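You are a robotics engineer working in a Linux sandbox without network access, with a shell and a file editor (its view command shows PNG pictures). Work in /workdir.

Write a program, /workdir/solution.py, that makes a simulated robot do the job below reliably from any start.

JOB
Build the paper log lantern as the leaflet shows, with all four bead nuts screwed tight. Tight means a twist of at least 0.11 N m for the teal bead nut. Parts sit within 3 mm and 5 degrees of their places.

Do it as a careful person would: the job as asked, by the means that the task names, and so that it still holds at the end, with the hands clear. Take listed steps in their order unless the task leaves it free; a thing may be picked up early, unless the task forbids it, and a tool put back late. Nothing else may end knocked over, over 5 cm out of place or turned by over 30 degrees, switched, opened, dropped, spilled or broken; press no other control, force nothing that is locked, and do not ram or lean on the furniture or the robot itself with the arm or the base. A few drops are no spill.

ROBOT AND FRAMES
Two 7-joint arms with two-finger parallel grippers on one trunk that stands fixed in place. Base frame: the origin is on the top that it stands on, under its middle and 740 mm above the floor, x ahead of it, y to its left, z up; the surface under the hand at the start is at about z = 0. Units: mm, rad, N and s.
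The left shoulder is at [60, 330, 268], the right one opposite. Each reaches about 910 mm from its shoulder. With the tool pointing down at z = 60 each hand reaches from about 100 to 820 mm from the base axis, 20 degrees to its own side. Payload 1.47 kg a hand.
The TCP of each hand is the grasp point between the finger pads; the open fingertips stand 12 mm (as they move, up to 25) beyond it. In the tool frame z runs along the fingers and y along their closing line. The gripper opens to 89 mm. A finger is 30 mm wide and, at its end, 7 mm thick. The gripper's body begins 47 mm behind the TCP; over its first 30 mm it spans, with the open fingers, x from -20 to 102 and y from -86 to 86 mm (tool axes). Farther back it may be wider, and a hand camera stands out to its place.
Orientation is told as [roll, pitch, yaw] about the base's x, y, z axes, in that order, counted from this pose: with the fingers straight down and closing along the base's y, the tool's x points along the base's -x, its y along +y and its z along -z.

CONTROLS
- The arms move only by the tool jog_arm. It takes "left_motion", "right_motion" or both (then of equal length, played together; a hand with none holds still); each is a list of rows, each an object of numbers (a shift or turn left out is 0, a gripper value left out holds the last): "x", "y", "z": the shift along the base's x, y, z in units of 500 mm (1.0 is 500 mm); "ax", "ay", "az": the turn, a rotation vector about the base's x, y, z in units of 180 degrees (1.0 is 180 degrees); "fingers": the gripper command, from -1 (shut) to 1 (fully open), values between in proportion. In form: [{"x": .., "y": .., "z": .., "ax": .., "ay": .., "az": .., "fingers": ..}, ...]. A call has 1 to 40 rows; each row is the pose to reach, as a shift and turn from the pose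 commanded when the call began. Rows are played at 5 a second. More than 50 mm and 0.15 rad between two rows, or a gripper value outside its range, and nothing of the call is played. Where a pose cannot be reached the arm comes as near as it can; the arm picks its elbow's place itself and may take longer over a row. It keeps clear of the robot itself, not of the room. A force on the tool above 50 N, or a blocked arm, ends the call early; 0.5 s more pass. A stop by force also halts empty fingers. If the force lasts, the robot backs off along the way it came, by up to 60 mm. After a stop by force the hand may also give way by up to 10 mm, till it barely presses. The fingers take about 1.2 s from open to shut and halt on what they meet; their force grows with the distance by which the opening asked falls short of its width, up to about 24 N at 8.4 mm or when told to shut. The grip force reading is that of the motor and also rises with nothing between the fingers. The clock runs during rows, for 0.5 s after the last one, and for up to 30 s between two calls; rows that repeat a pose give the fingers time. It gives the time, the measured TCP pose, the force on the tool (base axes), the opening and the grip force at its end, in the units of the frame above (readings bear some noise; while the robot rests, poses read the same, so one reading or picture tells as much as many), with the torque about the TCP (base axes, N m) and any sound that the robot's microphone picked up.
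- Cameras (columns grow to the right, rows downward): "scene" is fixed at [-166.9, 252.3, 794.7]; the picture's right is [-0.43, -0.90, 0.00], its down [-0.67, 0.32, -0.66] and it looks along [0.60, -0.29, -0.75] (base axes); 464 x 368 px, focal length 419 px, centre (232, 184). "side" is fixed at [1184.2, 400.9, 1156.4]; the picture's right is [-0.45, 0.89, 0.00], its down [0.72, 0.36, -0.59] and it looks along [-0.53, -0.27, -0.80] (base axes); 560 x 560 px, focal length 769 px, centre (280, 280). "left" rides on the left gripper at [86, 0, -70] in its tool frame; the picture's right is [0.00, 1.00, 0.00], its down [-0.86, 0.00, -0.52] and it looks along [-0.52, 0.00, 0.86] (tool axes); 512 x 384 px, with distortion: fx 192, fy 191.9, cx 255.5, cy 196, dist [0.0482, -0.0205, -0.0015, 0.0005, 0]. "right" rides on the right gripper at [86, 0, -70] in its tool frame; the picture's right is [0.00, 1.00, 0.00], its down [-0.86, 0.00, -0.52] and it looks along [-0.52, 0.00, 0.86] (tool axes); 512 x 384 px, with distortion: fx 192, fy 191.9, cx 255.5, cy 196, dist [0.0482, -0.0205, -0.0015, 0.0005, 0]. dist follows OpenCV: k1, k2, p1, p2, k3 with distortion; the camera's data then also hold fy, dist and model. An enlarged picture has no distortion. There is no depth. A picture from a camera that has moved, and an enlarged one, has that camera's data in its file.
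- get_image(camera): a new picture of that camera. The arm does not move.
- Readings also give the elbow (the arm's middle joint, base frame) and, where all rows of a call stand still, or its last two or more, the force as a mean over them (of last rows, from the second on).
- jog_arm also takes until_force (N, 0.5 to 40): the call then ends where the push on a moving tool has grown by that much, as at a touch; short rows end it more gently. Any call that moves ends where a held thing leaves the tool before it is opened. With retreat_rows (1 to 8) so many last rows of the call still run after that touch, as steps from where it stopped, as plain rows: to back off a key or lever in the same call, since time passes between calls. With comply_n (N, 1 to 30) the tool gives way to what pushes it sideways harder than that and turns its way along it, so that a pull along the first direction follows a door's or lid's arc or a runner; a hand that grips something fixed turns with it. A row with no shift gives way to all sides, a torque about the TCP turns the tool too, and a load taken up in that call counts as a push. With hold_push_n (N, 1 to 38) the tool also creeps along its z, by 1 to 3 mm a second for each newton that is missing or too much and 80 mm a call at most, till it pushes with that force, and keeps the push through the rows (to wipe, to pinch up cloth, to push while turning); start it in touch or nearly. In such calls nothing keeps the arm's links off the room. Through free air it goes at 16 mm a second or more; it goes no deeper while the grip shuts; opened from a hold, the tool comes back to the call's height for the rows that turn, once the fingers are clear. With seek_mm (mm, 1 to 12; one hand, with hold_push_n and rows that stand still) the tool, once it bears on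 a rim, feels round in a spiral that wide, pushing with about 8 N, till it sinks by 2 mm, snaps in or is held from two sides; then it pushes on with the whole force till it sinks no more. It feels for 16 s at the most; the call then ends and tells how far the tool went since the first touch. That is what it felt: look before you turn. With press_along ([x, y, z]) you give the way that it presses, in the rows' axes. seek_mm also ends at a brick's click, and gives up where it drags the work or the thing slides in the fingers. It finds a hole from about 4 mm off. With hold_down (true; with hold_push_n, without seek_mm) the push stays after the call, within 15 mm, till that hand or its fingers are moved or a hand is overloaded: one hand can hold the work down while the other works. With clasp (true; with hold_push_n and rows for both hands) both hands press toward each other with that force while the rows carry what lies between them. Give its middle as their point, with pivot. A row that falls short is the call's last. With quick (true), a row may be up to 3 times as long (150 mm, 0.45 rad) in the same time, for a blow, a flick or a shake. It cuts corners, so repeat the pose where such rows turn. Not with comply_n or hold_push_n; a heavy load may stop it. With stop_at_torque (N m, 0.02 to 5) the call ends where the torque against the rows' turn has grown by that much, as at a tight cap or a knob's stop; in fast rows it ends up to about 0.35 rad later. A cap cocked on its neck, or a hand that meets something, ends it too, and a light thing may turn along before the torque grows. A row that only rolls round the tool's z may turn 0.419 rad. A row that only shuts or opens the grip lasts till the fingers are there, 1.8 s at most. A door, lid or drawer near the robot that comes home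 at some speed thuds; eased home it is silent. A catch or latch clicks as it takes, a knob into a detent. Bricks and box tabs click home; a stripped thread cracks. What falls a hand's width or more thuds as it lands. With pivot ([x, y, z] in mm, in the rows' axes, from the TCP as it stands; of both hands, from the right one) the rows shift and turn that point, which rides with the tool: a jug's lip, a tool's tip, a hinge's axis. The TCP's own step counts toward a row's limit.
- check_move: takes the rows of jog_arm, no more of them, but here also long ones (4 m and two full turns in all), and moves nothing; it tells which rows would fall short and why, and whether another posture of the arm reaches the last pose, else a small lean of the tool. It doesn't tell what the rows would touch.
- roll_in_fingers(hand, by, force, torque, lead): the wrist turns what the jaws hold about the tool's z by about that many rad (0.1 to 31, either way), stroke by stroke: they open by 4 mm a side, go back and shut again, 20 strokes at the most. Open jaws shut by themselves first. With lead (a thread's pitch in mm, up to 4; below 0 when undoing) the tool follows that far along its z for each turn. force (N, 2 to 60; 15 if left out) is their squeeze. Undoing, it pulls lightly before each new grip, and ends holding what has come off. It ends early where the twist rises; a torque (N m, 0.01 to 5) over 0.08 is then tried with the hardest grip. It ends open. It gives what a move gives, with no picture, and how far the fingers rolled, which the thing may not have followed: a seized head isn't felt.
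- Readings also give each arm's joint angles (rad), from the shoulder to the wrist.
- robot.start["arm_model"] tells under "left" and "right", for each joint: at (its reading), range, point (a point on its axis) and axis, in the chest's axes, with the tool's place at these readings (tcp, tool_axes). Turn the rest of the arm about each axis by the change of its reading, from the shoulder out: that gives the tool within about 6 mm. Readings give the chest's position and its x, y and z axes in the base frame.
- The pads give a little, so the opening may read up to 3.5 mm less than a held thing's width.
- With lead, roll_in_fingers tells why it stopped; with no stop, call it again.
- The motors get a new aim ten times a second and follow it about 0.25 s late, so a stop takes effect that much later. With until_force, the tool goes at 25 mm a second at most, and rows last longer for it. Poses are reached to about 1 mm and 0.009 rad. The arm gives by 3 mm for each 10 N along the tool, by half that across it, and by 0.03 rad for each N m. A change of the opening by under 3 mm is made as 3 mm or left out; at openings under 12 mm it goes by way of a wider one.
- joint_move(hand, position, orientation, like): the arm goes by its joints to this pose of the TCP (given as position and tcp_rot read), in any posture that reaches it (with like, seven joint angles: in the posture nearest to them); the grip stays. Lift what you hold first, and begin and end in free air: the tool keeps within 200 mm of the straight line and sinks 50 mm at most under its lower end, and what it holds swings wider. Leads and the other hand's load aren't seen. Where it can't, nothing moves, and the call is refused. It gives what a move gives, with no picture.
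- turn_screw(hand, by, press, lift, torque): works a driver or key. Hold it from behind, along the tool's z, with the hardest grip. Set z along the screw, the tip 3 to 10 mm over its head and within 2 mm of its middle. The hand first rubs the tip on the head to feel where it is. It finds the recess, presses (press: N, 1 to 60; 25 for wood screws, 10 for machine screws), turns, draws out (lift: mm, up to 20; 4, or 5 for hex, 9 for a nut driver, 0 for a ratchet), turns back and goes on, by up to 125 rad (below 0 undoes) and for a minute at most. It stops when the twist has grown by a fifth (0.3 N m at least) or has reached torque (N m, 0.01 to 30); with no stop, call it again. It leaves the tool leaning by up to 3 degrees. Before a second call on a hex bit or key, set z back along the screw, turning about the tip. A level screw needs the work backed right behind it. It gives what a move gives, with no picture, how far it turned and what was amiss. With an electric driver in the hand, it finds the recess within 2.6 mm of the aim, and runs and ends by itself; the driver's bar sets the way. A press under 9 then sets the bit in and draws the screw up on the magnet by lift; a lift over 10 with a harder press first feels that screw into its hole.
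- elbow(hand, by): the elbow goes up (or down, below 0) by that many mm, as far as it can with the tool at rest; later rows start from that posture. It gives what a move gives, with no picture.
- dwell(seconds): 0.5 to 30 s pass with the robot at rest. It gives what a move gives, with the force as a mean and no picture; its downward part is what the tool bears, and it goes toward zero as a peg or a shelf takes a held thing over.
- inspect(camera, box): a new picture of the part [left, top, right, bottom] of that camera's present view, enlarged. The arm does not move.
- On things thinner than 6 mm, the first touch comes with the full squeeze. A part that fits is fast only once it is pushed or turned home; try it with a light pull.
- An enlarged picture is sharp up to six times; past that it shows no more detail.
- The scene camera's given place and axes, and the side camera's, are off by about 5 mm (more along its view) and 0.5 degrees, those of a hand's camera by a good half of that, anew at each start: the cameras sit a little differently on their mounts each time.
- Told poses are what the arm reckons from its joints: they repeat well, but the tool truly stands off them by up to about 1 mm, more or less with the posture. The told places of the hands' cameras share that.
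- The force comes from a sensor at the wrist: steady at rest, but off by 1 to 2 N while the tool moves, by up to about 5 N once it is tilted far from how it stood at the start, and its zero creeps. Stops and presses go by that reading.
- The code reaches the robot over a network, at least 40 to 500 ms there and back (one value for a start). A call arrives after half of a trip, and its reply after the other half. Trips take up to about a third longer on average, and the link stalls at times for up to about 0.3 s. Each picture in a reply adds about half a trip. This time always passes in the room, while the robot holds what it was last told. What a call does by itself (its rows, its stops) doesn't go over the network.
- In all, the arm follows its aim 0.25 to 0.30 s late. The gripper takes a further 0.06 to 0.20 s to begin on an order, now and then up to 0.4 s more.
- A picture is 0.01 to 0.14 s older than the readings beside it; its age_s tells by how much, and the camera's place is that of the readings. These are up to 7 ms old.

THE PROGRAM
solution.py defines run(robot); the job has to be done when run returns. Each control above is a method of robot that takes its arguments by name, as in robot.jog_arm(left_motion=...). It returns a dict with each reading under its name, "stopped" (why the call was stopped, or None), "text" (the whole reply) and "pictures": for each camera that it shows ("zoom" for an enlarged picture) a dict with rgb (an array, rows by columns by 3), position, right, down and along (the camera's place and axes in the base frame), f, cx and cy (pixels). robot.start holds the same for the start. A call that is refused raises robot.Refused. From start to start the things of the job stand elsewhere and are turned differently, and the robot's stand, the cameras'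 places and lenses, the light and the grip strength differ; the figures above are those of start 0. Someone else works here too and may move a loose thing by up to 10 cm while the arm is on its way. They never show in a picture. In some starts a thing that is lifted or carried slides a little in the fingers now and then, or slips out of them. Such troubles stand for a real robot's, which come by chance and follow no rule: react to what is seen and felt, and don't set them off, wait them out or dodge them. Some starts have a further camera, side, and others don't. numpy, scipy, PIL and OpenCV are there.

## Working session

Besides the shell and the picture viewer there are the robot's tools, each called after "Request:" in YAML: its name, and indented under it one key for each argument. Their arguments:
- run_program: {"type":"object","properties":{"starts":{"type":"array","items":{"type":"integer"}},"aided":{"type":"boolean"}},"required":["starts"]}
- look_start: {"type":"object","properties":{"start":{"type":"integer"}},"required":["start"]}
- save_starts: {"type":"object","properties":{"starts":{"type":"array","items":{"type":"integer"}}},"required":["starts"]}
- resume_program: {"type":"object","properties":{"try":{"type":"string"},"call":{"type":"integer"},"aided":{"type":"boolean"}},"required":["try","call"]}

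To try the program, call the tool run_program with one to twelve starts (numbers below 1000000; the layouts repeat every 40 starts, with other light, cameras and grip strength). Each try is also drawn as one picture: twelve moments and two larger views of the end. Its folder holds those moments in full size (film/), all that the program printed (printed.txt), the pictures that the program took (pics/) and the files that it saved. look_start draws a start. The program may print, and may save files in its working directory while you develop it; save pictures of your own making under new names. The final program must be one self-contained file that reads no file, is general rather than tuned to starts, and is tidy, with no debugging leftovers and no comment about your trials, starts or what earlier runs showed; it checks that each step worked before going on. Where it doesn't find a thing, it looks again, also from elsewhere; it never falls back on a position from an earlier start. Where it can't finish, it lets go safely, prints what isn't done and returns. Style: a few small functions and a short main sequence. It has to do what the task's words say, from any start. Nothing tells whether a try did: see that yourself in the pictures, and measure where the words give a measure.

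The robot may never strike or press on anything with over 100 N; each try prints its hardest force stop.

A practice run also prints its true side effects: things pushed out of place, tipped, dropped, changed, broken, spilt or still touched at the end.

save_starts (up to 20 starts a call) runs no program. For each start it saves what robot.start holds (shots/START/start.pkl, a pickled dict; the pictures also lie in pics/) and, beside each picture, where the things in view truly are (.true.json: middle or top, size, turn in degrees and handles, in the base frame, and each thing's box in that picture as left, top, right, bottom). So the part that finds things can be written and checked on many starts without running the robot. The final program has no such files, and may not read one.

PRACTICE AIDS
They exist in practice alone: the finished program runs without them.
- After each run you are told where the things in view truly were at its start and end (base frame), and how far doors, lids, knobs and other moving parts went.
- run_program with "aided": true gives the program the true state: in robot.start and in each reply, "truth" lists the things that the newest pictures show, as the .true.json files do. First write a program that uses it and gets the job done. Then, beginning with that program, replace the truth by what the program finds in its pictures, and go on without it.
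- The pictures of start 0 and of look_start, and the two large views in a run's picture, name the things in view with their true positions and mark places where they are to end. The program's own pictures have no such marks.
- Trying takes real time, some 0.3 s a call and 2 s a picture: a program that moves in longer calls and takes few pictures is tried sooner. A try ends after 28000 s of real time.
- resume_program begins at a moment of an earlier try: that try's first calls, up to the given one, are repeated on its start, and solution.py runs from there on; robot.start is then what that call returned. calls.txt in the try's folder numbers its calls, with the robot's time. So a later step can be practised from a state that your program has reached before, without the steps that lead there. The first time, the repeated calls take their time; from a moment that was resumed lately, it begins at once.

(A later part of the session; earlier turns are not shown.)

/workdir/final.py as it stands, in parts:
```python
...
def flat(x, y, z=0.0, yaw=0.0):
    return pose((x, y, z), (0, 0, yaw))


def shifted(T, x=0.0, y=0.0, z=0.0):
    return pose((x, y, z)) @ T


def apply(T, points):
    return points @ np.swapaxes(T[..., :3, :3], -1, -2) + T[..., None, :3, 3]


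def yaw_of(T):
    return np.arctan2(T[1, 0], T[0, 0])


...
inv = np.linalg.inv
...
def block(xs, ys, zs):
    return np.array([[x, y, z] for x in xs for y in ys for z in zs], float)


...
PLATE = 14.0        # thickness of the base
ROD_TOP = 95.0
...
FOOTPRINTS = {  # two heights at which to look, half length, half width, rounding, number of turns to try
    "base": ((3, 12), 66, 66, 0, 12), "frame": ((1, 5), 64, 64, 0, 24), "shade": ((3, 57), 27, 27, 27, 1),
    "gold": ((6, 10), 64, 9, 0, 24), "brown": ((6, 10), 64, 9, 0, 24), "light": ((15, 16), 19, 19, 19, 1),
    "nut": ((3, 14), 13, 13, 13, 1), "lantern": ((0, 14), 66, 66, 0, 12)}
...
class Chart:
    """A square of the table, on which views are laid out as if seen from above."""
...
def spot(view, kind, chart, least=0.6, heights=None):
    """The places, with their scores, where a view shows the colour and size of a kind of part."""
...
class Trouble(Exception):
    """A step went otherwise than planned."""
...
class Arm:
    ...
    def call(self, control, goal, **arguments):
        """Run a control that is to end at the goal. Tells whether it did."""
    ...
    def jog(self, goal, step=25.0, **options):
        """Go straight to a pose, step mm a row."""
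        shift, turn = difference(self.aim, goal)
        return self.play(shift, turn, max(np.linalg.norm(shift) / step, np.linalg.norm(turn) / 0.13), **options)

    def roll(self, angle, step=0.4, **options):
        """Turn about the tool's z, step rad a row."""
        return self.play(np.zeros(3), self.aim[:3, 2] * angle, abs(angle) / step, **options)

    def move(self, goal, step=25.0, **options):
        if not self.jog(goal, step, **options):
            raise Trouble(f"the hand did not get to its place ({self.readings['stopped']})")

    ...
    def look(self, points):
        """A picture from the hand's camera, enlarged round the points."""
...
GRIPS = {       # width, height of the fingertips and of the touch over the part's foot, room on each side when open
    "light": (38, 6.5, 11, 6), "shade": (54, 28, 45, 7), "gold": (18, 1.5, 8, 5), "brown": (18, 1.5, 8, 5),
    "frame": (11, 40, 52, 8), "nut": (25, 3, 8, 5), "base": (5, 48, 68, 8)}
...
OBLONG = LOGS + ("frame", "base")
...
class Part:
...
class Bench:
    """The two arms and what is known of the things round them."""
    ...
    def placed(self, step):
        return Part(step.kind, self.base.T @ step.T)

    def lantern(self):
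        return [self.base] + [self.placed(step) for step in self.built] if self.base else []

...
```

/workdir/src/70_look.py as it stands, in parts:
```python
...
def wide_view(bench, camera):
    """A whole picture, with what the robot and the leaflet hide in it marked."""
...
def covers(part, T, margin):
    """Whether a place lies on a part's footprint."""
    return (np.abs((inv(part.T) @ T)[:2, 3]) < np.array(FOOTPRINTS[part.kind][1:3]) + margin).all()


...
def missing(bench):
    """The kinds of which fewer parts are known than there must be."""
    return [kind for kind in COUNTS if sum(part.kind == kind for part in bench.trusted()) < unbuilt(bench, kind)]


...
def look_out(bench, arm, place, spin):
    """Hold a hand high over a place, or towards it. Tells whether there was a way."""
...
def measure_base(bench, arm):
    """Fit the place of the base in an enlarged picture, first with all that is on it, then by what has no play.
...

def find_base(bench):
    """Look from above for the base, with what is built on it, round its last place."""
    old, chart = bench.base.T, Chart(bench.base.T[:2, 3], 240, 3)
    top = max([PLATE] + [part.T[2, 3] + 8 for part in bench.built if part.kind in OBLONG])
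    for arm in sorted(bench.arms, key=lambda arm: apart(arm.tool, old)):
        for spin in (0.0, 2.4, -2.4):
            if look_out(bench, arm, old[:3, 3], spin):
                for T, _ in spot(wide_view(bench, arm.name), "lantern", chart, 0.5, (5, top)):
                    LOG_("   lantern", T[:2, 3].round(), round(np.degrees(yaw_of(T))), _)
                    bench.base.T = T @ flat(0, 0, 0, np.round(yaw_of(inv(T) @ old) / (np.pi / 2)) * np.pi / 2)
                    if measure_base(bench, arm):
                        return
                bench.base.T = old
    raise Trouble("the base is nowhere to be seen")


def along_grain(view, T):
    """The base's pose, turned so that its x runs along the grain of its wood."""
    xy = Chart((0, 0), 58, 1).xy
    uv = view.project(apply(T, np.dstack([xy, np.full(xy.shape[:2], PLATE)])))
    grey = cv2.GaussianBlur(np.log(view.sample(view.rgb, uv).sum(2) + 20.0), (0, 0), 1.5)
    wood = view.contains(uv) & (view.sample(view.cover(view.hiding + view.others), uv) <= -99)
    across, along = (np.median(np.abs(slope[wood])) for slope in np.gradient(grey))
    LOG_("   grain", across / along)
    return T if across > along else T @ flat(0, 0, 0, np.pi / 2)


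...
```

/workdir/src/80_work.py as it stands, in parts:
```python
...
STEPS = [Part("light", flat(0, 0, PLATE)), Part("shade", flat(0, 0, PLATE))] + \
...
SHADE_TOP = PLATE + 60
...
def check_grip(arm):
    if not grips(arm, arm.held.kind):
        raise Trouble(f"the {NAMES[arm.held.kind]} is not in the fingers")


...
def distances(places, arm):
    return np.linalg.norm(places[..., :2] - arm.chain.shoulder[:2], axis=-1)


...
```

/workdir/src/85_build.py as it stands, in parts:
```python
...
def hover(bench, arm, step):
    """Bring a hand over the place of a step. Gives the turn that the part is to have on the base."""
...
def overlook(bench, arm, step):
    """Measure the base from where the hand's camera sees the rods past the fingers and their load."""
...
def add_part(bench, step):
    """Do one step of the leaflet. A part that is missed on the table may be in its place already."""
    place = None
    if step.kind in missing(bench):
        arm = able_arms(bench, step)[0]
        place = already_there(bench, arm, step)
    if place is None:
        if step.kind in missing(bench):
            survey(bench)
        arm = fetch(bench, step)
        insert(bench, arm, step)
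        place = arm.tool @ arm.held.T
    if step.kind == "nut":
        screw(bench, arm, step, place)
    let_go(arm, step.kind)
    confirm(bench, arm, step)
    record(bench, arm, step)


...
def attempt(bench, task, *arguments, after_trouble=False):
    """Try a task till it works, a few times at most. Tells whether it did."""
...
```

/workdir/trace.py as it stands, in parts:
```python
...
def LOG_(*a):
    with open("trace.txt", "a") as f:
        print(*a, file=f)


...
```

```bash
cd /workdir && cat > drops.py <<'E'
import glob,re,ast,numpy as np
n=0;starts=0
for d in sorted(glob.glob('runs/0[2345][0-9]_*')):
    try: L=open(d+'/trace.txt').read().splitlines()
    except: continue
    if not any(l.startswith('FETCH') for l in L): continue
    starts+=1
    base=None;f=['','?','','1'];f0=0
    for i,l in enumerate(L):
        m=re.search(r'locate base share=\S+ at \[\s*(\S+)\s+(\S+)',l)
        if m: base=np.array([float(m[1]),float(m[2])])
        if l.startswith('FETCH'): f=l.split(); f0=i
        if 'left the tool' in l and l.startswith('  ['):
            p=np.array(ast.literal_eval(re.search(r'p=(\[[^\]]*\])',l)[1])); ctl=l.split()[2]
            prev=[np.array(ast.literal_eval(re.search(r'p=(\[[^\]]*\])',x)[1])) for x in L[f0:i] if x.startswith('  [') and x.split()[1]==l.split()[1]] or [p]
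            low=min(prev,key=lambda x:x[2])
            n+=1
            print(d[5:],f[1],'*' if f[-1]!='1' else '',ctl,'z',round(p[2]),'from pick',round(np.linalg.norm(p[:2]-low[:2])),'to base',base is not None and round(np.linalg.norm(p[:2]-base)),'prev',base is not None and round(np.linalg.norm(prev[-1][:2]-base)))
print(n,starts)
E
python drops.py
```

```text
022_start7 ?  jog_arm z 184 from pick 421 to base 487 prev 486
023_start41 nut  joint_move z 189 from pick 173 to base 92 prev 263
023_start54 gold * jog_arm z 65 from pick 28 to base 327 prev 337
023_start54 gold * jog_arm z 82 from pick 37 to base 322 prev 333
023_start54 gold * jog_arm z 62 from pick 17 to base 323 prev 328
026_start1000 nut * jog_arm z 96 from pick 44 to base 201 prev 208
027_start58 brown  joint_move z 195 from pick 370 to base 401 prev 516
027_start58 frame  jog_arm z 154 from pick 0 to base 491 prev 491
027_start61 nut  joint_move z 189 from pick 774 to base 175 prev 292
027_start77 nut  jog_arm z 100 from pick 0 to base 254 prev 254
027_start77 nut  joint_move z 245 from pick 313 to base 415 prev 506
027_start81 nut  joint_move z 215 from pick 530 to base 151 prev 253
028_start29 gold * jog_arm z 104 from pick 37 to base False prev False
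028_start94 gold * jog_arm z 54 from pick 33 to base False prev False
029_start74 brown  joint_move z 180 from pick 98 to base 260 prev 350
030_start118 gold  joint_move z 181 from pick 101 to base 551 prev 627
030_start122 shade  jog_arm z 177 from pick 0 to base 249 prev 248
030_start122 gold  joint_move z 183 from pick 242 to base 666 prev 668
030_start85 nut  jog_arm z 144 from pick 1 to base 226 prev 225
030_start88 brown * jog_arm z 89 from pick 18 to base 218 prev 230
034_start113 nut  joint_move z 189 from pick 633 to base 88 prev 194
034_start118 nut  joint_move z 181 from pick 128 to base 696 prev 771
034_start118 nut  joint_move z 185 from pick 353 to base 396 prev 495
038_start125 nut  joint_move z 207 from pick 103 to base 122 prev 225
038_start131 gold * jog_arm z 83 from pick 8 to base 269 prev 275
038_start131 nut  joint_move z 228 from pick 100 to base 277 prev 372
038_start138 nut * joint_move z 182 from pick 87 to base 642 prev 667
038_start143 gold * jog_arm z 134 from pick 71 to base 618 prev 679
038_start150 gold * jog_arm z 108 from pick 262 to base 154 prev 125
038_start150 nut  jog_arm z 94 from pick 1 to base 188 prev 188
039_start156 light  joint_move z 191 from pick 293 to base 7 prev 104
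31 92
```

```bash
cd /workdir && ls exp*.py && ls runs | tail -8 && grep -l 'arm_model' exp*.py | head -3; cat $(ls -t exp*.py | xargs grep -l 'arm_model' | head -1); cat tools.py dbg.py | head -70
```

```text
exp1.py
exp2.py
exp_check.py
exp_drop.py
exp_far.py
exp_first.py
exp_head.py
exp_nut.py
exp_off.py
exp_press.py
exp_res.py
exp_topple.py
038_start143
038_start150
038_start156
038_start158
038_start179
038_start76
039_start128
039_start156
exp_head.py
import time
class A:
    def __init__(s,robot,name):
        s.robot=robot;s.name=name;s.take(robot.start); s.cp,s.cR=s.p.copy(),s.R.copy(); s.k=Kin(robot.start,name) if 'arm_model' in robot.start else None
    def take(s,r):
        s.p=np.array(r[s.name+'_position']); s.R=Rot.from_euler('xyz',r[s.name+'_tcp_rot']).as_matrix()@R0; s.r=r; s.q=np.array(r[s.name+'_joint angles'])
    def say(s,w):
        r=s.r;n=s.name
        print(w,n,'t',r['time_s'],r['stopped'],s.p,r[n+'_tcp_rot'],r[n+'_joint angles'],'F',r[n+'_contact_force'],r[n+'_moment'],'w',r[n+'_grip_width'],r[n+'_finger_force'],{k:v for k,v in r.items() if not k.startswith(('left','right','chest','time','stopped','text','pict','truth'))})
    def go(s,p=None,R=None,fingers=None,step=40,hold=0,**kw):
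        R=s.cR if R is None else R
        p=s.cp if p is None else np.array(p,float)
        d=p-s.cp; w=Rot.from_matrix(R@s.cR.T).as_rotvec()
        n=int(max(1,np.ceil(np.linalg.norm(d)/step),np.ceil(np.linalg.norm(w)/.13)))
        rows=[dict(zip(('x','y','z','ax','ay','az'),map(float,np.r_[d/500,w/np.pi]*min(k,n)/n))) for k in range(1,n+1+hold)]
        if fingers is not None:
            for r in rows: r['fingers']=fingers
        r=s.robot.jog_arm(**{s.name+'_motion':rows},**kw); s.take(r); s.cp,s.cR=p,R
        if r['stopped'] or np.linalg.norm(s.p-p)>4: s.cp,s.cR=s.p.copy(),s.R.copy()
        s.say(f'go {p}')
        return r
    def jm(s,p,R,seed=None):
        p=np.array(p,float)
        q=s.k.ik(p,R,s.q if seed is None else seed)
        kw={} if q is None else dict(like=[float(v) for v in q])
        try: r=s.robot.joint_move(hand=s.name,position=p.tolist(),orientation=Rot.from_matrix(R@R0).as_euler('xyz').tolist(),**kw)
        except s.robot.Refused as e:
            print('refused',p,q,e); return None
        s.take(r); s.cp,s.cR=p,R; s.say(f'jm {p} {np.round(q,3) if q is not None else None}'); return r
def proj(p,P):
    d=np.asarray(P,float)-p['position']
    return np.array([d@p['right'],d@p['down']])/(d@p['along'])*p['f']+[p['cx'],p['cy']]
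def zoom(robot,cam,p,P,h):
    u,v=proj(p,P); return robot.inspect(camera=cam,box=[float(u-h),float(v-h),float(u+h),float(v+h)])
def unit(v): return np.array(v,float)/np.linalg.norm(v)
import pickle, json, glob, numpy as np
def load(i):
    s=pickle.load(open(f'/workdir/shots/{i}/start.pkl','rb'))
    th={}
    for f in glob.glob(f'/workdir/shots/{i}/pics/*.true.json'):
        for t in json.load(open(f))['things']:
            if t['name'] in KIND: th[(t['name'],tuple(t['centre']))]=t
    return s,list(th.values())
import cv2
def project(p,P):
    P=np.asarray(P,float); d=P-p['position']
    x=d@p['right']; y=d@p['down']; z=d@p['along']
    z=np.where(z>1,z,np.nan)
    x=x/z;y=y/z
    if 'dist' in p:
        k1,k2,p1,p2,k3=p['dist']; r2=x*x+y*y
        k=1+k1*r2+k2*r2*r2+k3*r2**3
        k=np.where(r2<3.2,k,np.nan)
        x,y=x*k+2*p1*x*y+p2*(r2+2*x*x), y*k+p1*(r2+2*y*y)+2*p2*x*y
    return np.stack([p['f']*x+p['cx'],p.get('fy',p['f'])*y+p['cy']],-1)
def topdown(p,z=0,x0=-200,x1=1000,y0=-750,y1=750,res=3):
    X,Y=np.meshgrid(np.arange(x1,x0,-res),np.arange(y1,y0,-res),indexing='ij')
    uv=project(p,np.stack([X,Y,0*X+z],-1)).astype(np.float32)
    uv=np.nan_to_num(uv,nan=-10)
    return cv2.remap(p['rgb'],uv[...,0]-.5,uv[...,1]-.5,cv2.INTER_LINEAR)
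from PIL import Image
def loadpic(f):
    p={k:(np.array(v) if isinstance(v,list) else v) for k,v in json.load(open(f[:-4]+'.json')).items()}
    p['rgb']=np.array(Image.open(f).convert('RGB')); return p
def ray(p,uv):
    uv=np.asarray(uv,float)
    x=(uv[...,0]-p['cx'])/p['f']; y=(uv[...,1]-p['cy'])/p.get('fy',p['f'])
    if 'dist' in p:
        q=cv2.undistortPoints(np.stack([x,y],-1).reshape(-1,1,2),np.eye(3),np.array(p['dist'],float)).reshape(uv.shape); x,y=q[...,0],q[...,1]
    return x[...,None]*p['right']+y[...,None]*p['down']+p['along']
def onplane(p,uv,z=0):
    d=ray(p,uv); return p['position']+d*((z-p['position'][2])/d[...,2])[...,None]
def montage(fs,out,n=3,size=None):
    ims=[Image.open(f).convert('RGB') if isinstance(f,str) else Image.fromarray(f) for f in fs]
    if size: ims=[im.resize((size,int(size*im.size[1]/im.size[0])),Image.LANCZOS) for im in ims]
    w=max(i.size[0] for i in ims); h=max(i.size[1] for i in ims)
    M=Image.new('RGB',(w*min(n,len(ims)),h*((len(ims)+n-1)//n)))
    for i,im in enumerate(ims): M.paste(im,((i%n)*w,(i//n)*h))
    M.save(out)
def grid_on(p,O,a,b,ra,rb,res=.25,step=10):
    A,B=np.meshgrid(np.arange(ra[0],ra[1],res),np.arange(rb[0],rb[1],res))
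    uv=np.nan_to_num(project(p,O+A[...,None]*a+B[...,None]*b),nan=-9).astype(np.float32)
    im=cv2.remap(p['rgb'],uv[...,0]-.5,uv[...,1]-.5,cv2.INTER_LINEAR)
    im=(255*(im/255.)**.6).astype(np.uint8)
    for t in range(int(np.ceil(ra[0]/step))*step,ra[1],step):
        u=int((t-ra[0])/res); im[:,u]=im[:,u]*.6+np.array([100,0,0]); cv2.putText(im,str(t),(u+1,10),0,.3,(0,0,255))
    for t in range(int(np.ceil(rb[0]/step))*step,rb[1],step):
        u=int((t-rb[0])/res); im[u]=im[u]*.6+np.array([100,0,0]); cv2.putText(im,str(t),(0,u-1),0,.3,(0,0,255))
    return im
KIND={"lantern base":"base","battery tea light":"light","red card shade":"shade","gold paper log":"gold","brown paper log":"brown","lantern top frame":"frame","teal bead nut":"nut"}
import glob,sys
def src(*names):
    g={}
    exec(compile(''.join(open(f).read() for f in sorted(glob.glob('/workdir/src/*.py')) if not names or f.split('/')[-1][:2] in names),'sol','exec'),g)
    return g
def draw(g,view,pieces,T,others=(),k=2,im=None):
    import cv2,numpy as np
    if im is None: im=cv2.resize(view.rgb,None,fx=k,fy=k,interpolation=cv2.INTER_CUBIC)
    pts,nr,uv,sc,st=g['edge_profiles'](view,pieces,T,others,1.)
    for u in uv: cv2.circle(im,tuple(int(v) for v in ((u+.5)*k-.5).round()),1,(255,0,255),-1)
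    return im
```

```bash
cd /workdir && cat exp_drop.py; echo ------; cat exp_res.py | head -50
```

```text
_run = run
def run(robot):
    start = int(os.getcwd().split("start")[-1])
    if start < 1000:
        return _run(robot)
    bench = Bench(robot); find_room(bench); attempt(bench, prepare)
    rng = np.random.default_rng(start)
    names = {"gold": "gold", "brown": "brown", "nut": "nut", "light": "light", "shade": "shade", "frame": "frame"}
    todo = [(k, h, v) for k in ("nut", "gold", "light", "shade", "nut", "brown", "frame") for h, v in ((60, 20), (150, 20), (150, 45))]
    for kind, h, v in todo:
        try:
            plans = [(plan[0] + 5 * (np.abs(arm.q - arm.resting)[:6].max() > 0.1), arm, part) for part in bench.trusted() if part.kind == kind
                     for arm in bench.arms for plan in [bench.plan_grip(arm, part, UPRIGHT)] if plan]
            if not plans:
                continue
            _, arm, part = max(plans, key=lambda p: p[0])
            pick(bench, arm, part, UPRIGHT)
            part, q = plan_rest_place(bench, arm, [arm])
            bench.travel(arm, q)
            a = rng.random() * 6.3; d = np.array([np.cos(a), np.sin(a), 0]) * v
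            goal = shifted(part.T @ inv(arm.held.T), *(-2.2 * d[:2]), 150)
            arm.move(goal); arm.jog(shifted(goal, z=h - 150), 10.0, until_force=4)
            rows = [dict(x=d[0] * k / 500, y=d[1] * k / 500) for k in (1, 2, 3, 4, 4)]
            rows[2]["fingers"] = (GRIPS[kind][0] + 6) / 44.35 - 1
            arm.call("jog_arm", arm.aim, **{arm.name + "_motion": rows}); arm.held = None
            arm.jog(shifted(part.T @ flat(0, 0, 200, yaw_of(inv(part.T) @ arm.aim @ DOWN)) @ DOWN))
            truth = robot.get_image(camera=arm.name)["truth"] + robot.get_image(camera="scene")["truth"]
            known = [p.T[:2, 3] for p in bench.loose if p.kind == kind]
            ts = [t for t in truth if names[kind] in t["name"] and all(np.hypot(*(t["centre"][:2] - k)) > 12 for k in known)]
            t = min(ts, key=lambda t: np.hypot(*(t["centre"][:2] - part.T[:2, 3])), default=None)
            LOG_("DROP", kind, h, v * 5, t and (np.round(t["centre"][:2] - part.T[:2, 3]).tolist(), t["centre"][2], t["size"], t["tilt"]))
            if t:
                new = Part(kind, flat(*t["centre"][:2], 0, np.radians(t["yaw"]))); new.trust = 0.5 if t["tilt"] else 1.0
                if not t["tilt"]:
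                    bench.loose.append(new)
                else:
                    arm.look(np.vstack(new.clouds))
        except Trouble as trouble:
            LOG_("TROUBLE", trouble)
            try:
                recover(bench)
            except Trouble as trouble:
                LOG_("TROUBLE", trouble)
------
import pickle
def resume(robot, start=12, state="/workdir/state12.pkl"):
    first = pickle.load(open(f"/workdir/shots/{start}/start.pkl", "rb"))
    now = dict(robot.start)
    robot.start = first
    bench = Bench(robot)
    bench.readings.update(now)
    leaflet, base, mounts, loose, name, held = pickle.load(open(state, "rb"))
    bench.leaflet, bench.base, bench.built = leaflet, Part("base", base), STEPS[:11]
    for a, m in zip(bench.arms, mounts):
        a.mount, a.aim = m, a.tool
        a.resting = bench.rest_posture(a)
    for k, T in loose:
        bench.loose.append(Part(k, T)); bench.loose[-1].trust = 1
    arm = bench.arms[name == "right"]
    arm.held = Part("nut", held)
    return bench, arm
def roll(arm, **k):
    arm.call("roll_in_fingers", arm.aim, hand=arm.name, **k)
    LOG_("      ", [l for l in arm.readings["text"].split("\n") if not l.startswith(("left", "right", "chest"))])
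```

```bash
cd /workdir && cp -r src src_039 && python - <<'E'
s=open('src/70_look.py').read()
old=s[s.index('def find_base('):s.index('def along_grain')]
new='''def views_from_above(bench, place):
    """Pictures of a place from high over it, with one hand and turn of the wrist after another."""
    for arm in sorted(bench.arms, key=lambda arm: distances(place, arm)):
        for spin in (0.0, 2.4, -2.4):
            if look_out(bench, arm, place, spin):
                yield arm, wide_view(bench, arm.name)


def find_base(bench):
    """Look from above for the base, with what is built on it, round its last place."""
    old, chart = bench.base.T, Chart(bench.base.T[:2, 3], 240, 3)
    top = max([PLATE] + [part.T[2, 3] + 8 for part in bench.built if part.kind in OBLONG])
    for arm, view in views_from_above(bench, old[:3, 3]):
        for T, _ in spot(view, "lantern", chart, 0.5, (5, top)):
            LOG_("   lantern", T[:2, 3].round(), round(np.degrees(yaw_of(T))), _)
            bench.base.T = T @ flat(0, 0, 0, np.round(yaw_of(inv(T) @ old) / (np.pi / 2)) * np.pi / 2)
            if measure_base(bench, arm):
                return
        bench.base.T = old
    raise Trouble("the base is nowhere to be seen")


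def search_lantern(bench, kind):
    """Look from above for a part that has fallen onto the lantern. From then on it counts as loose."""
    level = {"light": PLATE, "shade": PLATE, "frame": ROD_TOP, "nut": STEPS[-1].T[2, 3]}.get(kind, SHADE_TOP)
    for _, view in views_from_above(bench, bench.base.T[:3, 3]):
        view.hiding += [cloud for part in bench.lantern() if part.kind == kind for cloud in part.clouds]
        for T, score in spot(view, kind, Chart(bench.base.T[:2, 3], 210, 3), heights=np.add(FOOTPRINTS[kind][0], level)):
            LOG_("NOTE stray", kind, (inv(bench.base.T) @ T)[:2, 3].round(), round(score, 2))
            if covers(bench.base, T, 0):
                bench.loose.append(Part(kind, shifted(T, z=level)))
                bench.loose[-1].trust = 0.9
                return


'''
s=s.replace(old,new)
open('src/70_look.py','w').write(s)
s=open('src/85_build.py').read()
s=s.replace('''            survey(bench)
        arm = fetch''','''            survey(bench)
        if step.kind in missing(bench):
            search_lantern(bench, step.kind)
        arm = fetch''')
open('src/85_build.py','w').write(s)
E
cat > exp_onto.py <<'E'

import pickle
START = int(os.getcwd().split("start")[-1]); RNG = np.random.default_rng(START)
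TODO = [[0, 0, 1, 10, 11, 12, 13], [2, 3, 4, 5, 6, 7, 8, 9], [1, 10, 11, 12, 13, 14], [4, 5, 6, 7, 8, 9], [0, 11, 11, 12, 12, 13], [6, 7, 7, 8, 8, 9]][START % 6]
WORD = {"gold": "gold", "brown": "brown", "nut": "nut", "light": "light", "shade": "shade", "frame": "frame"}
_insert = insert
def insert(bench, arm, step):
    k = len(bench.built)
    if k not in TODO:
        return _insert(bench, arm, step)
    TODO.remove(k)
    hover(bench, arm, step); check_grip(arm); overlook(bench, arm, step)
    a, r = RNG.random() * 6.28, 75 * np.sqrt(RNG.random()); d = np.array([np.cos(a), np.sin(a)])
    at = bench.base.T[:2, 3] + r * d
    arm.move(shifted(arm.aim, *(at + 25 * d - arm.aim[:2, 3])))
    rows = [dict(x=-d[0] * j * 12 / 500, y=-d[1] * j * 12 / 500) for j in (1, 2, 3, 4, 4, 4)]
    rows[0]["fingers"] = (GRIPS[step.kind][0] + 8) / 44.35 - 1
    arm.call("jog_arm", arm.aim, **{arm.name + "_motion": rows}); arm.held = None
    arm.jog(shifted(arm.aim, *(bench.base.T[:2, 3] - arm.aim[:2, 3]), 25))
    truth = bench.robot.get_image(camera=arm.name)["truth"] + bench.robot.get_image(camera="scene")["truth"]
    known = [p.T[:2, 3] for p in bench.loose if p.kind == step.kind]
    seats = [bench.placed(p).T[:3, 3] + (0, 0, 9) for p in bench.built if p.kind == step.kind]
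    ts = [t for t in truth if WORD[step.kind] in t["name"] and all(np.hypot(*(t["centre"][:2] - p)) > 12 for p in known)
          and all(np.linalg.norm(t["centre"] - p) > 6 for p in seats)]
    t = min(ts, key=lambda t: np.hypot(*(t["centre"][:2] - bench.base.T[:2, 3])), default=None)
    local = t and apply(inv(bench.base.T), np.array([t["centre"]], float))[0].round()
    LOG_("NOTE DROP", k, step.kind, "r", round(r), t and (local.tolist(), round((t["yaw"] - np.degrees(yaw_of(bench.base.T))) % 180), t["tilt"]))
    if t is None or np.abs(local[:2]).max() < 125:
        views = []
        for spin in (-2.1, 0.0, 2.1):
            arm.roll(spin - arm.spin)
            views.append((wide_view(bench, arm.name).__dict__, arm.look(apply(bench.base.T, block((-90, 90), (-90, 90), (0, 60)))).__dict__))
        pickle.dump(dict(views=views, base=bench.base.T, built=k, kind=step.kind, t=t, truth=truth), open(f"drop{k}_{len(TODO)}.pkl", "wb"))
    raise Trouble("dropped")

_survey = survey
def survey(bench):
    bench.surveys = getattr(bench, "surveys", []) + [len(bench.built)]
    if bench.surveys.count(len(bench.built)) > 5:
        raise SystemExit
    _survey(bench)

def run(robot):
    bench = Bench(robot)
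    ready = attempt(bench, find_room) and attempt(bench, prepare)
    try:
        done = ready and all(attempt(bench, add_part, step) for step in STEPS[:max(TODO) + 1])
    except SystemExit:
        print("gave up at", len(bench.built))
E
./build.sh exp_onto.py
```

```text
(no output)
```

Request:
run_program:
  starts: [1020,1021,1022,1023,1024,1025,1026,1027,1028,1029,1030,1031]
  aided: true

```text
start 1020: the program crashed; ended at 289 s after 130 calls; force stops 0; side effects: none; picture: runs/040_start1020/film.png
truly, at the start (base frame, mm): lantern base middle [442.0, 115.0, 48.0], turned -178.0 degrees; battery tea light middle [810.0, -100.0, 18.0], turned -78.0 degrees; red card shade middle [292.0, -39.0, 30.0], turned -80.0 degrees; gold paper log middle [591.0, -91.0, 8.0], turned 65.0 degrees; gold paper log middle [596.0, 38.0, 8.0], turned -12.0 degrees; brown paper log middle [318.0, 120.0, 8.0], turned 119.0 degrees; brown paper log middle [217.0, -192.0, 8.0], turned -1.0 degrees; gold paper log middle [758.0, -139.0, 8.0], turned 91.0 degrees; gold paper log middle [810.0, 97.0, 8.0], turned -174.0 degrees; brown paper log middle [128.0, -47.0, 8.0], turned -94.0 degrees; brown paper log middle [168.0, 29.0, 8.0], turned -91.0 degrees; lantern top frame middle [450.0, -135.0, 30.0], turned 180.0 degrees; teal bead nut middle [712.0, -26.0, 11.0], turned 79.0 degrees; teal bead nut middle [688.0, -108.0, 11.0], turned 110.0 degrees; teal bead nut middle [499.0, -27.0, 11.0], turned 149.0 degrees; teal bead nut middle [284.0, -138.0, 11.0], turned -40.0 degrees
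truly, at the end (base frame, mm): lantern base middle [442.0, 115.0, 48.0], turned -178.0 degrees; battery tea light middle [395.0, 106.0, 32.0], turned -67.0 degrees; red card shade middle [292.0, -39.0, 30.0], turned -80.0 degrees; gold paper log middle [591.0, -91.0, 8.0], turned 65.0 degrees; gold paper log middle [596.0, 38.0, 8.0], turned -12.0 degrees; brown paper log middle [318.0, 120.0, 8.0], turned 119.0 degrees; brown paper log middle [217.0, -192.0, 8.0], turned -1.0 degrees; gold paper log middle [758.0, -139.0, 8.0], turned 91.0 degrees; gold paper log middle [810.0, 97.0, 8.0], turned -174.0 degrees; brown paper log middle [128.0, -47.0, 8.0], turned -94.0 degrees; brown paper log middle [168.0, 29.0, 8.0], turned -91.0 degrees; lantern top frame middle [450.0, -135.0, 30.0], turned 180.0 degrees; teal bead nut middle [712.0, -26.0, 11.0], turned 79.0 degrees; teal bead nut middle [688.0, -108.0, 11.0], turned 110.0 degrees; teal bead nut middle [499.0, -27.0, 11.0], turned 149.0 degrees; teal bead nut middle [284.0, -138.0, 11.0], turned -40.0 degrees
trouble: dropped
Traceback (most recent call last):
  File "solution.py", line 1743, in run
    done = ready and all(attempt(bench, add_part, step) for step in STEPS[:max(TODO) + 1])
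                     ~~~^^^^^^^^^^^^^^^^^^^^^^^^^^^^^^^^^^^^^^^^^^^^^^^^^^^^^^^^^^^^^^^^^^
  File "solution.py", line 1743, in <genexpr>
    done = ready and all(attempt(bench, add_part, step) for step in STEPS[:max(TODO) + 1])
                         ~~~~~~~^^^^^^^^^^^^^^^^^^^^^^^
  File "solution.py", line 1640, in attempt
    task(bench, *arguments)
    ~~~~^^^^^^^^^^^^^^^^^^^
  File "solution.py", line 1549, in add_part
    search_lantern(bench, step.kind)
    ~~~~~~~~~~~~~~^^^^^^^^^^^^^^^^^^
  File "solution.py", line 1143, in search_lantern
    for T, score in spot(view, kind, Chart(bench.base.T[:2, 3], 210, 3), heights=np.add(FOOTPRINTS[kind][0], level)):
                    ~~~~^^^^^^^^^^^^^^^^^^^^^^^^^^^^^^^^^^^^^^^^^^^^^^^^^^^^^^^^^^^^^^^^^^^^^^^^^^^^^^^^^^^^^^^^^^^^
  File "solution.py", line 349, in spot
    (low, seen), (high, seen_high) = (chart.matches(view, z, ALIKE.get(kind, [kind])) for z in heights or own_heights)
                                                                                               ^^^^^^^^^^^^^^^^^^^^^^
ValueError: The truth value of an array with more than one element is ambiguous. Use a.any() or a.all()

start 1021: the program crashed; ended at 412 s after 185 calls; force stops 0; side effects: none; picture: runs/040_start1021/film.png
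truly, at the start (base frame, mm): lantern base middle [230.0, 272.0, 48.0], turned -133.0 degrees; battery tea light middle [546.0, 249.0, 18.0], turned -21.0 degrees; red card shade middle [255.0, 58.0, 30.0], turned 48.0 degrees; gold paper log middle [676.0, 292.0, 8.0], turned -118.0 degrees; gold paper log middle [356.0, 356.0, 8.0], turned -43.0 degrees; brown paper log middle [166.0, 135.0, 8.0], turned 117.0 degrees; brown paper log middle [248.0, -158.0, 8.0], turned 157.0 degrees; gold paper log middle [483.0, 239.0, 8.0], turned 135.0 degrees; gold paper log middle [462.0, 539.0, 8.0], turned 167.0 degrees; brown paper log middle [141.0, 15.0, 8.0], turned -42.0 degrees; brown paper log middle [86.0, -80.0, 8.0], turned -88.0 degrees; lantern top frame middle [407.0, 105.0, 30.0], turned 134.0 degrees; teal bead nut middle [386.0, 236.0, 11.0], turned 136.0 degrees; teal bead nut middle [328.0, -24.0, 11.0], turned 51.0 degrees; teal bead nut middle [48.0, 146.0, 11.0], turned 123.0 degrees; teal bead nut middle [136.0, -173.0, 11.0], turned -51.0 degrees
truly, at the end (base frame, mm): lantern base middle [586.0, 400.0, 48.0], turned -120.0 degrees; battery tea light middle [586.0, 399.0, 32.0], turned -5.0 degrees; red card shade middle [586.0, 399.0, 44.0], turned 107.0 degrees; gold paper log middle [558.0, 421.0, 23.0], turned -121.0 degrees; gold paper log middle [356.0, 356.0, 8.0], turned -43.0 degrees; brown paper log middle [166.0, 135.0, 8.0], turned 117.0 degrees; brown paper log middle [248.0, -158.0, 8.0], turned 157.0 degrees; gold paper log middle [483.0, 239.0, 8.0], turned 135.0 degrees; gold paper log middle [462.0, 539.0, 8.0], turned 167.0 degrees; brown paper log middle [141.0, 15.0, 8.0], turned -42.0 degrees; brown paper log middle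 [86.0, -80.0, 8.0], turned -88.0 degrees; lantern top frame middle [407.0, 105.0, 30.0], turned 134.0 degrees; teal bead nut middle [386.0, 236.0, 11.0], turned 136.0 degrees; teal bead nut middle [328.0, -24.0, 11.0], turned 51.0 degrees; teal bead nut middle [48.0, 146.0, 11.0], turned 123.0 degrees; teal bead nut middle [136.0, -173.0, 11.0], turned -51.0 degrees
trouble: dropped
Traceback (most recent call last):
  File "solution.py", line 1743, in run
    done = ready and all(attempt(bench, add_part, step) for step in STEPS[:max(TODO) + 1])
                     ~~~^^^^^^^^^^^^^^^^^^^^^^^^^^^^^^^^^^^^^^^^^^^^^^^^^^^^^^^^^^^^^^^^^^
  File "solution.py", line 1743, in <genexpr>
    done = ready and all(attempt(bench, add_part, step) for step in STEPS[:max(TODO) + 1])
                         ~~~~~~~^^^^^^^^^^^^^^^^^^^^^^^
  File "solution.py", line 1640, in attempt
    task(bench, *arguments)
    ~~~~^^^^^^^^^^^^^^^^^^^
  File "solution.py", line 1549, in add_part
    search_lantern(bench, step.kind)
    ~~~~~~~~~~~~~~^^^^^^^^^^^^^^^^^^
  File "solution.py", line 1143, in search_lantern
    for T, score in spot(view, kind, Chart(bench.base.T[:2, 3], 210, 3), heights=np.add(FOOTPRINTS[kind][0], level)):
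                    ~~~~^^^^^^^^^^^^^^^^^^^^^^^^^^^^^^^^^^^^^^^^^^^^^^^^^^^^^^^^^^^^^^^^^^^^^^^^^^^^^^^^^^^^^^^^^^^^
  File "solution.py", line 349, in spot
    (low, seen), (high, seen_high) = (chart.matches(view, z, ALIKE.get(kind, [kind])) for z in heights or own_heights)
                                                                                               ^^^^^^^^^^^^^^^^^^^^^^
ValueError: The truth value of an array with more than one element is ambiguous. Use a.any() or a.all()

start 1022: the program crashed; ended at 312 s after 146 calls; force stops 0; side effects: none; picture: runs/040_start1022/film.png
truly, at the start (base frame, mm): lantern base middle [468.0, 46.0, 48.0], turned 85.0 degrees; battery tea light middle [714.0, -118.0, 18.0], turned -98.0 degrees; red card shade middle [235.0, 51.0, 30.0], turned 91.0 degrees; gold paper log middle [578.0, 17.0, 8.0], turned -90.0 degrees; gold paper log middle [628.0, 18.0, 8.0], turned -90.0 degrees; brown paper log middle [184.0, 167.0, 8.0], turned -127.0 degrees; brown paper log middle [334.0, 132.0, 8.0], turned 57.0 degrees; gold paper log middle [690.0, 82.0, 8.0], turned -95.0 degrees; gold paper log middle [797.0, 133.0, 8.0], turned -129.0 degrees; brown paper log middle [273.0, -115.0, 8.0], turned 162.0 degrees; brown paper log middle [81.0, -15.0, 8.0], turned 81.0 degrees; lantern top frame middle [436.0, -143.0, 30.0], turned 164.0 degrees; teal bead nut middle [546.0, -109.0, 11.0], turned 96.0 degrees; teal bead nut middle [782.0, 22.0, 11.0], turned 128.0 degrees; teal bead nut middle [158.0, -95.0, 11.0], turned -3.0 degrees; teal bead nut middle [160.0, 23.0, 11.0], turned 156.0 degrees
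truly, at the end (base frame, mm): lantern base middle [468.0, 46.0, 48.0], turned 85.0 degrees; battery tea light middle [468.0, 45.0, 32.0], turned -74.0 degrees; red card shade middle [551.0, 45.0, 45.0], turned 74.0 degrees; gold paper log middle [578.0, 17.0, 8.0], turned -90.0 degrees; gold paper log middle [628.0, 18.0, 8.0], turned -90.0 degrees; brown paper log middle [184.0, 167.0, 8.0], turned -127.0 degrees; brown paper log middle [334.0, 132.0, 8.0], turned 57.0 degrees; gold paper log middle [690.0, 82.0, 8.0], turned -95.0 degrees; gold paper log middle [797.0, 133.0, 8.0], turned -129.0 degrees; brown paper log middle [273.0, -115.0, 8.0], turned 162.0 degrees; brown paper log middle [81.0, -15.0, 8.0], turned 81.0 degrees; lantern top frame middle [436.0, -143.0, 30.0], turned 164.0 degrees; teal bead nut middle [546.0, -109.0, 11.0], turned 96.0 degrees; teal bead nut middle [782.0, 22.0, 11.0], turned 128.0 degrees; teal bead nut middle [158.0, -95.0, 11.0], turned -3.0 degrees; teal bead nut middle [160.0, 23.0, 11.0], turned 156.0 degrees
trouble: dropped
Traceback (most recent call last):
  File "solution.py", line 1743, in run
    done = ready and all(attempt(bench, add_part, step) for step in STEPS[:max(TODO) + 1])
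                     ~~~^^^^^^^^^^^^^^^^^^^^^^^^^^^^^^^^^^^^^^^^^^^^^^^^^^^^^^^^^^^^^^^^^^
  File "solution.py", line 1743, in <genexpr>
    done = ready and all(attempt(bench, add_part, step) for step in STEPS[:max(TODO) + 1])
                         ~~~~~~~^^^^^^^^^^^^^^^^^^^^^^^
  File "solution.py", line 1640, in attempt
    task(bench, *arguments)
    ~~~~^^^^^^^^^^^^^^^^^^^
  File "solution.py", line 1549, in add_part
    search_lantern(bench, step.kind)
    ~~~~~~~~~~~~~~^^^^^^^^^^^^^^^^^^
  File "solution.py", line 1143, in search_lantern
    for T, score in spot(view, kind, Chart(bench.base.T[:2, 3], 210, 3), heights=np.add(FOOTPRINTS[kind][0], level)):
                    ~~~~^^^^^^^^^^^^^^^^^^^^^^^^^^^^^^^^^^^^^^^^^^^^^^^^^^^^^^^^^^^^^^^^^^^^^^^^^^^^^^^^^^^^^^^^^^^^
  File "solution.py", line 349, in spot
    (low, seen), (high, seen_high) = (chart.matches(view, z, ALIKE.get(kind, [kind])) for z in heights or own_heights)
                                                                                               ^^^^^^^^^^^^^^^^^^^^^^
ValueError: The truth value of an array with more than one element is ambiguous. Use a.any() or a.all()

start 1023: the program crashed; ended at 685 s after 316 calls; force stops 0; side effects: none; picture: runs/040_start1023/film.png
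truly, at the start (base frame, mm): lantern base middle [226.0, 263.0, 48.0], turned -89.0 degrees; battery tea light middle [335.0, 428.0, 18.0], turned -52.0 degrees; red card shade middle [516.0, -40.0, 30.0], turned 106.0 degrees; gold paper log middle [180.0, 405.0, 8.0], turned -36.0 degrees; gold paper log middle [443.0, 355.0, 8.0], turned -5.0 degrees; brown paper log middle [287.0, 150.0, 8.0], turned 8.0 degrees; brown paper log middle [275.0, 91.0, 8.0], turned 1.0 degrees; gold paper log middle [459.0, 611.0, 8.0], turned -167.0 degrees; gold paper log middle [251.0, 542.0, 8.0], turned 109.0 degrees; brown paper log middle [120.0, 162.0, 8.0], turned 88.0 degrees; brown paper log middle [374.0, 31.0, 8.0], turned 82.0 degrees; lantern top frame middle [444.0, 252.0, 30.0], turned -94.0 degrees; teal bead nut middle [444.0, 410.0, 11.0], turned 15.0 degrees; teal bead nut middle [450.0, 478.0, 11.0], turned 23.0 degrees; teal bead nut middle [339.0, -156.0, 11.0], turned -168.0 degrees; teal bead nut middle [340.0, -90.0, 11.0], turned 44.0 degrees
truly, at the end (base frame, mm): lantern base middle [236.0, -34.0, 48.0], turned -120.0 degrees; battery tea light middle [236.0, -33.0, 32.0], turned -112.0 degrees; red card shade middle [236.0, -34.0, 44.0], turned 76.0 degrees; gold paper log middle [180.0, 405.0, 8.0], turned -36.0 degrees; gold paper log middle [443.0, 355.0, 8.0], turned -5.0 degrees; brown paper log middle [212.0, -74.0, 49.0], turned -30.0 degrees; brown paper log middle [275.0, 91.0, 8.0], turned 1.0 degrees; gold paper log middle [196.0, -10.0, 22.0], turned 60.0 degrees; gold paper log middle [276.0, -57.0, 22.0], turned 59.0 degrees; brown paper log middle [120.0, 162.0, 8.0], turned 88.0 degrees; brown paper log middle [141.0,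 3.0, 38.0], turned -49.0 degrees; lantern top frame middle [444.0, 252.0, 30.0], turned -94.0 degrees; teal bead nut middle [444.0, 410.0, 11.0], turned 15.0 degrees; teal bead nut middle [450.0, 478.0, 11.0], turned 23.0 degrees; teal bead nut middle [339.0, -156.0, 11.0], turned -168.0 degrees; teal bead nut middle [340.0, -90.0, 11.0], turned 44.0 degrees
trouble: dropped
trouble: the brown log does not sit in its place
Traceback (most recent call last):
  File "solution.py", line 1743, in run
    done = ready and all(attempt(bench, add_part, step) for step in STEPS[:max(TODO) + 1])
                     ~~~^^^^^^^^^^^^^^^^^^^^^^^^^^^^^^^^^^^^^^^^^^^^^^^^^^^^^^^^^^^^^^^^^^
  File "solution.py", line 1743, in <genexpr>
    done = ready and all(attempt(bench, add_part, step) for step in STEPS[:max(TODO) + 1])
                         ~~~~~~~^^^^^^^^^^^^^^^^^^^^^^^
  File "solution.py", line 1640, in attempt
    task(bench, *arguments)
    ~~~~^^^^^^^^^^^^^^^^^^^
  File "solution.py", line 1549, in add_part
    search_lantern(bench, step.kind)
    ~~~~~~~~~~~~~~^^^^^^^^^^^^^^^^^^
  File "solution.py", line 1143, in search_lantern
    for T, score in spot(view, kind, Chart(bench.base.T[:2, 3], 210, 3), heights=np.add(FOOTPRINTS[kind][0], level)):
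                    ~~~~^^^^^^^^^^^^^^^^^^^^^^^^^^^^^^^^^^^^^^^^^^^^^^^^^^^^^^^^^^^^^^^^^^^^^^^^^^^^^^^^^^^^^^^^^^^^
  File "solution.py", line 349, in spot
    (low, seen), (high, seen_high) = (chart.matches(view, z, ALIKE.get(kind, [kind])) for z in heights or own_heights)
                                                                                               ^^^^^^^^^^^^^^^^^^^^^^
ValueError: The truth value of an array with more than one element is ambiguous. Use a.any() or a.all()

start 1024: the program ran to its end; ended at 263 s after 111 calls; force stops 0; side effects: none; picture: runs/040_start1024/film.png
truly, at the start (base frame, mm): lantern base middle [499.0, 119.0, 48.0], turned -12.0 degrees; battery tea light middle [534.0, -5.0, 18.0], turned 93.0 degrees; red card shade middle [298.0, -205.0, 30.0], turned -9.0 degrees; gold paper log middle [606.0, -65.0, 8.0], turned 85.0 degrees; gold paper log middle [813.0, -74.0, 8.0], turned 86.0 degrees; brown paper log middle [318.0, -50.0, 8.0], turned 88.0 degrees; brown paper log middle [355.0, 126.0, 8.0], turned -57.0 degrees; gold paper log middle [621.0, 98.0, 8.0], turned 95.0 degrees; gold paper log middle [767.0, 168.0, 8.0], turned 167.0 degrees; brown paper log middle [203.0, -170.0, 8.0], turned -124.0 degrees; brown paper log middle [114.0, 80.0, 8.0], turned 117.0 degrees; lantern top frame middle [441.0, -141.0, 30.0], turned -34.0 degrees; teal bead nut middle [681.0, 2.0, 11.0], turned 24.0 degrees; teal bead nut middle [745.0, 78.0, 11.0], turned 101.0 degrees; teal bead nut middle [261.0, -3.0, 11.0], turned 57.0 degrees; teal bead nut middle [358.0, 236.0, 11.0], turned 163.0 degrees
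truly, at the end (base frame, mm): lantern base middle [500.0, 119.0, 48.0], turned -13.0 degrees; battery tea light middle [671.0, 335.0, 13.0], turned -115.0 degrees; red card shade middle [298.0, -205.0, 30.0], turned -9.0 degrees; gold paper log middle [606.0, -65.0, 8.0], turned 85.0 degrees; gold paper log middle [813.0, -74.0, 8.0], turned 86.0 degrees; brown paper log middle [318.0, -50.0, 8.0], turned 88.0 degrees; brown paper log middle [355.0, 126.0, 8.0], turned -57.0 degrees; gold paper log middle [621.0, 98.0, 8.0], turned 95.0 degrees; gold paper log middle [767.0, 168.0, 8.0], turned 167.0 degrees; brown paper log middle [203.0, -170.0, 8.0], turned -124.0 degrees; brown paper log middle [114.0, 80.0, 8.0], turned 117.0 degrees; lantern top frame middle [441.0, -141.0, 30.0], turned -34.0 degrees; teal bead nut middle [681.0, 2.0, 11.0], turned 24.0 degrees; teal bead nut middle [745.0, 78.0, 11.0], turned 101.0 degrees; teal bead nut middle [261.0, -3.0, 11.0], turned 57.0 degrees; teal bead nut middle [358.0, 236.0, 11.0], turned 163.0 degrees
trouble: dropped
trouble: the tea light is gone from its place
trouble: the tea light is gone from its place
trouble: the tea light is gone from its place
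trouble: there is no clear way for the arm
trouble: there is no clear way for the arm
trouble: there is no clear way for the arm
trouble: there is no clear way for the arm
trouble: no hand reaches a tea light
trouble: no hand reaches a tea light

start 1025: the program crashed; ended at 1547 s after 709 calls; force stops 0; side effects: none; picture: runs/040_start1025/film.png
truly, at the start (base frame, mm): lantern base middle [450.0, 28.0, 48.0], turned 180.0 degrees; battery tea light middle [603.0, -11.0, 18.0], turned -25.0 degrees; red card shade middle [393.0, -191.0, 30.0], turned 86.0 degrees; gold paper log middle [568.0, 219.0, 8.0], turned 73.0 degrees; gold paper log middle [676.0, -147.0, 8.0], turned -102.0 degrees; brown paper log middle [313.0, 47.0, 8.0], turned 51.0 degrees; brown paper log middle [144.0, -195.0, 8.0], turned 59.0 degrees; gold paper log middle [776.0, -130.0, 8.0], turned -88.0 degrees; gold paper log middle [723.0, 64.0, 8.0], turned 121.0 degrees; brown paper log middle [230.0, 14.0, 8.0], turned -92.0 degrees; brown paper log middle [149.0, 130.0, 8.0], turned -124.0 degrees; lantern top frame middle [537.0, -140.0, 30.0], turned -63.0 degrees; teal bead nut middle [566.0, 69.0, 11.0], turned 11.0 degrees; teal bead nut middle [718.0, -28.0, 11.0], turned 75.0 degrees; teal bead nut middle [312.0, -105.0, 11.0], turned 112.0 degrees; teal bead nut middle [139.0, -72.0, 11.0], turned -10.0 degrees
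truly, at the end (base frame, mm): lantern base middle [450.0, 28.0, 48.0], turned 180.0 degrees; battery tea light middle [450.0, 28.0, 32.0], turned -11.0 degrees; red card shade middle [450.0, 27.0, 44.0], turned 116.0 degrees; gold paper log middle [450.0, -20.0, 22.0], turned 0.0 degrees; gold paper log middle [450.0, 74.0, 22.0], turned 0.0 degrees; brown paper log middle [403.0, 27.0, 38.0], turned 91.0 degrees; brown paper log middle [144.0, -195.0, 8.0], turned 59.0 degrees; gold paper log middle [450.0, -20.0, 54.0], turned 0.0 degrees; gold paper log middle [450.0, 75.0, 54.0], turned 180.0 degrees; brown paper log middle [497.0, 28.0, 38.0], turned -89.0 degrees; brown paper log middle [413.0, 1.0, 68.0], turned -80.0 degrees; lantern top frame middle [536.0, -142.0, 30.0], turned -62.0 degrees; teal bead nut middle [566.0, 69.0, 11.0], turned 11.0 degrees; teal bead nut middle [718.0, -28.0, 11.0], turned 75.0 degrees; teal bead nut middle [312.0, -105.0, 11.0], turned 112.0 degrees; teal bead nut middle [139.0, -72.0, 11.0], turned -10.0 degrees
trouble: dropped
trouble: the gold log is out of this hand's reach
trouble: the hand did not get to its place (stopped in row 6 (right hand): the held thing left the tool; the commanded pose is now the measured one)
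trouble: the gold log lies otherwise than it seemed
trouble: the hand did not get to its place (stopped in row 7 (right hand): the held thing left the tool; the commanded pose is now the measured one)
trouble: the gold log lies otherwise than it seemed
trouble: dropped
trouble: the gold log lies otherwise than it seemed
trouble: the gold log lies otherwise than it seemed
trouble: dropped
trouble: the hand did not get to its place (stopped in row 10 (left hand): the held thing left the tool; the commanded pose is now the measured one)
trouble: dropped
Traceback (most recent call last):
  File "solution.py", line 1743, in run
    done = ready and all(attempt(bench, add_part, step) for step in STEPS[:max(TODO) + 1])
                     ~~~^^^^^^^^^^^^^^^^^^^^^^^^^^^^^^^^^^^^^^^^^^^^^^^^^^^^^^^^^^^^^^^^^^
  File "solution.py", line 1743, in <genexpr>
    done = ready and all(attempt(bench, add_part, step) for step in STEPS[:max(TODO) + 1])
                         ~~~~~~~^^^^^^^^^^^^^^^^^^^^^^^
  File "solution.py", line 1640, in attempt
    task(bench, *arguments)
    ~~~~^^^^^^^^^^^^^^^^^^^
  File "solution.py", line 1549, in add_part
    search_lantern(bench, step.kind)
    ~~~~~~~~~~~~~~^^^^^^^^^^^^^^^^^^
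  File "solution.py", line 1143, in search_lantern
    for T, score in spot(view, kind, Chart(bench.base.T[:2, 3], 210, 3), heights=np.add(FOOTPRINTS[kind][0], level)):
                    ~~~~^^^^^^^^^^^^^^^^^^^^^^^^^^^^^^^^^^^^^^^^^^^^^^^^^^^^^^^^^^^^^^^^^^^^^^^^^^^^^^^^^^^^^^^^^^^^
  File "solution.py", line 349, in spot
    (low, seen), (high, seen_high) = (chart.matches(view, z, ALIKE.get(kind, [kind])) for z in heights or own_heights)
                                                                                               ^^^^^^^^^^^^^^^^^^^^^^
ValueError: The truth value of an array with more than one element is ambiguous. Use a.any() or a.all()

start 1026: the program crashed; ended at 389 s after 146 calls; force stops 0; side effects: ln light on the floor; picture: runs/040_start1026/film.png
truly, at the start (base frame, mm): lantern base middle [211.0, 137.0, 48.0], turned -15.0 degrees; battery tea light middle [325.0, 384.0, 18.0], turned 67.0 degrees; red card shade middle [469.0, 21.0, 30.0], turned -130.0 degrees; gold paper log middle [198.0, 300.0, 8.0], turned 20.0 degrees; gold paper log middle [365.0, 502.0, 8.0], turned 8.0 degrees; brown paper log middle [273.0, 30.0, 8.0], turned 1.0 degrees; brown paper log middle [287.0, -42.0, 8.0], turned 28.0 degrees; gold paper log middle [381.0, 248.0, 8.0], turned 168.0 degrees; gold paper log middle [173.0, 487.0, 8.0], turned 105.0 degrees; brown paper log middle [505.0, -110.0, 8.0], turned -60.0 degrees; brown paper log middle [251.0, -184.0, 8.0], turned 43.0 degrees; lantern top frame middle [446.0, 141.0, 30.0], turned -91.0 degrees; teal bead nut middle [409.0, 390.0, 11.0], turned -128.0 degrees; teal bead nut middle [358.0, 318.0, 11.0], turned 3.0 degrees; teal bead nut middle [359.0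, -116.0, 11.0], turned -99.0 degrees; teal bead nut middle [170.0, -99.0, 11.0], turned -137.0 degrees
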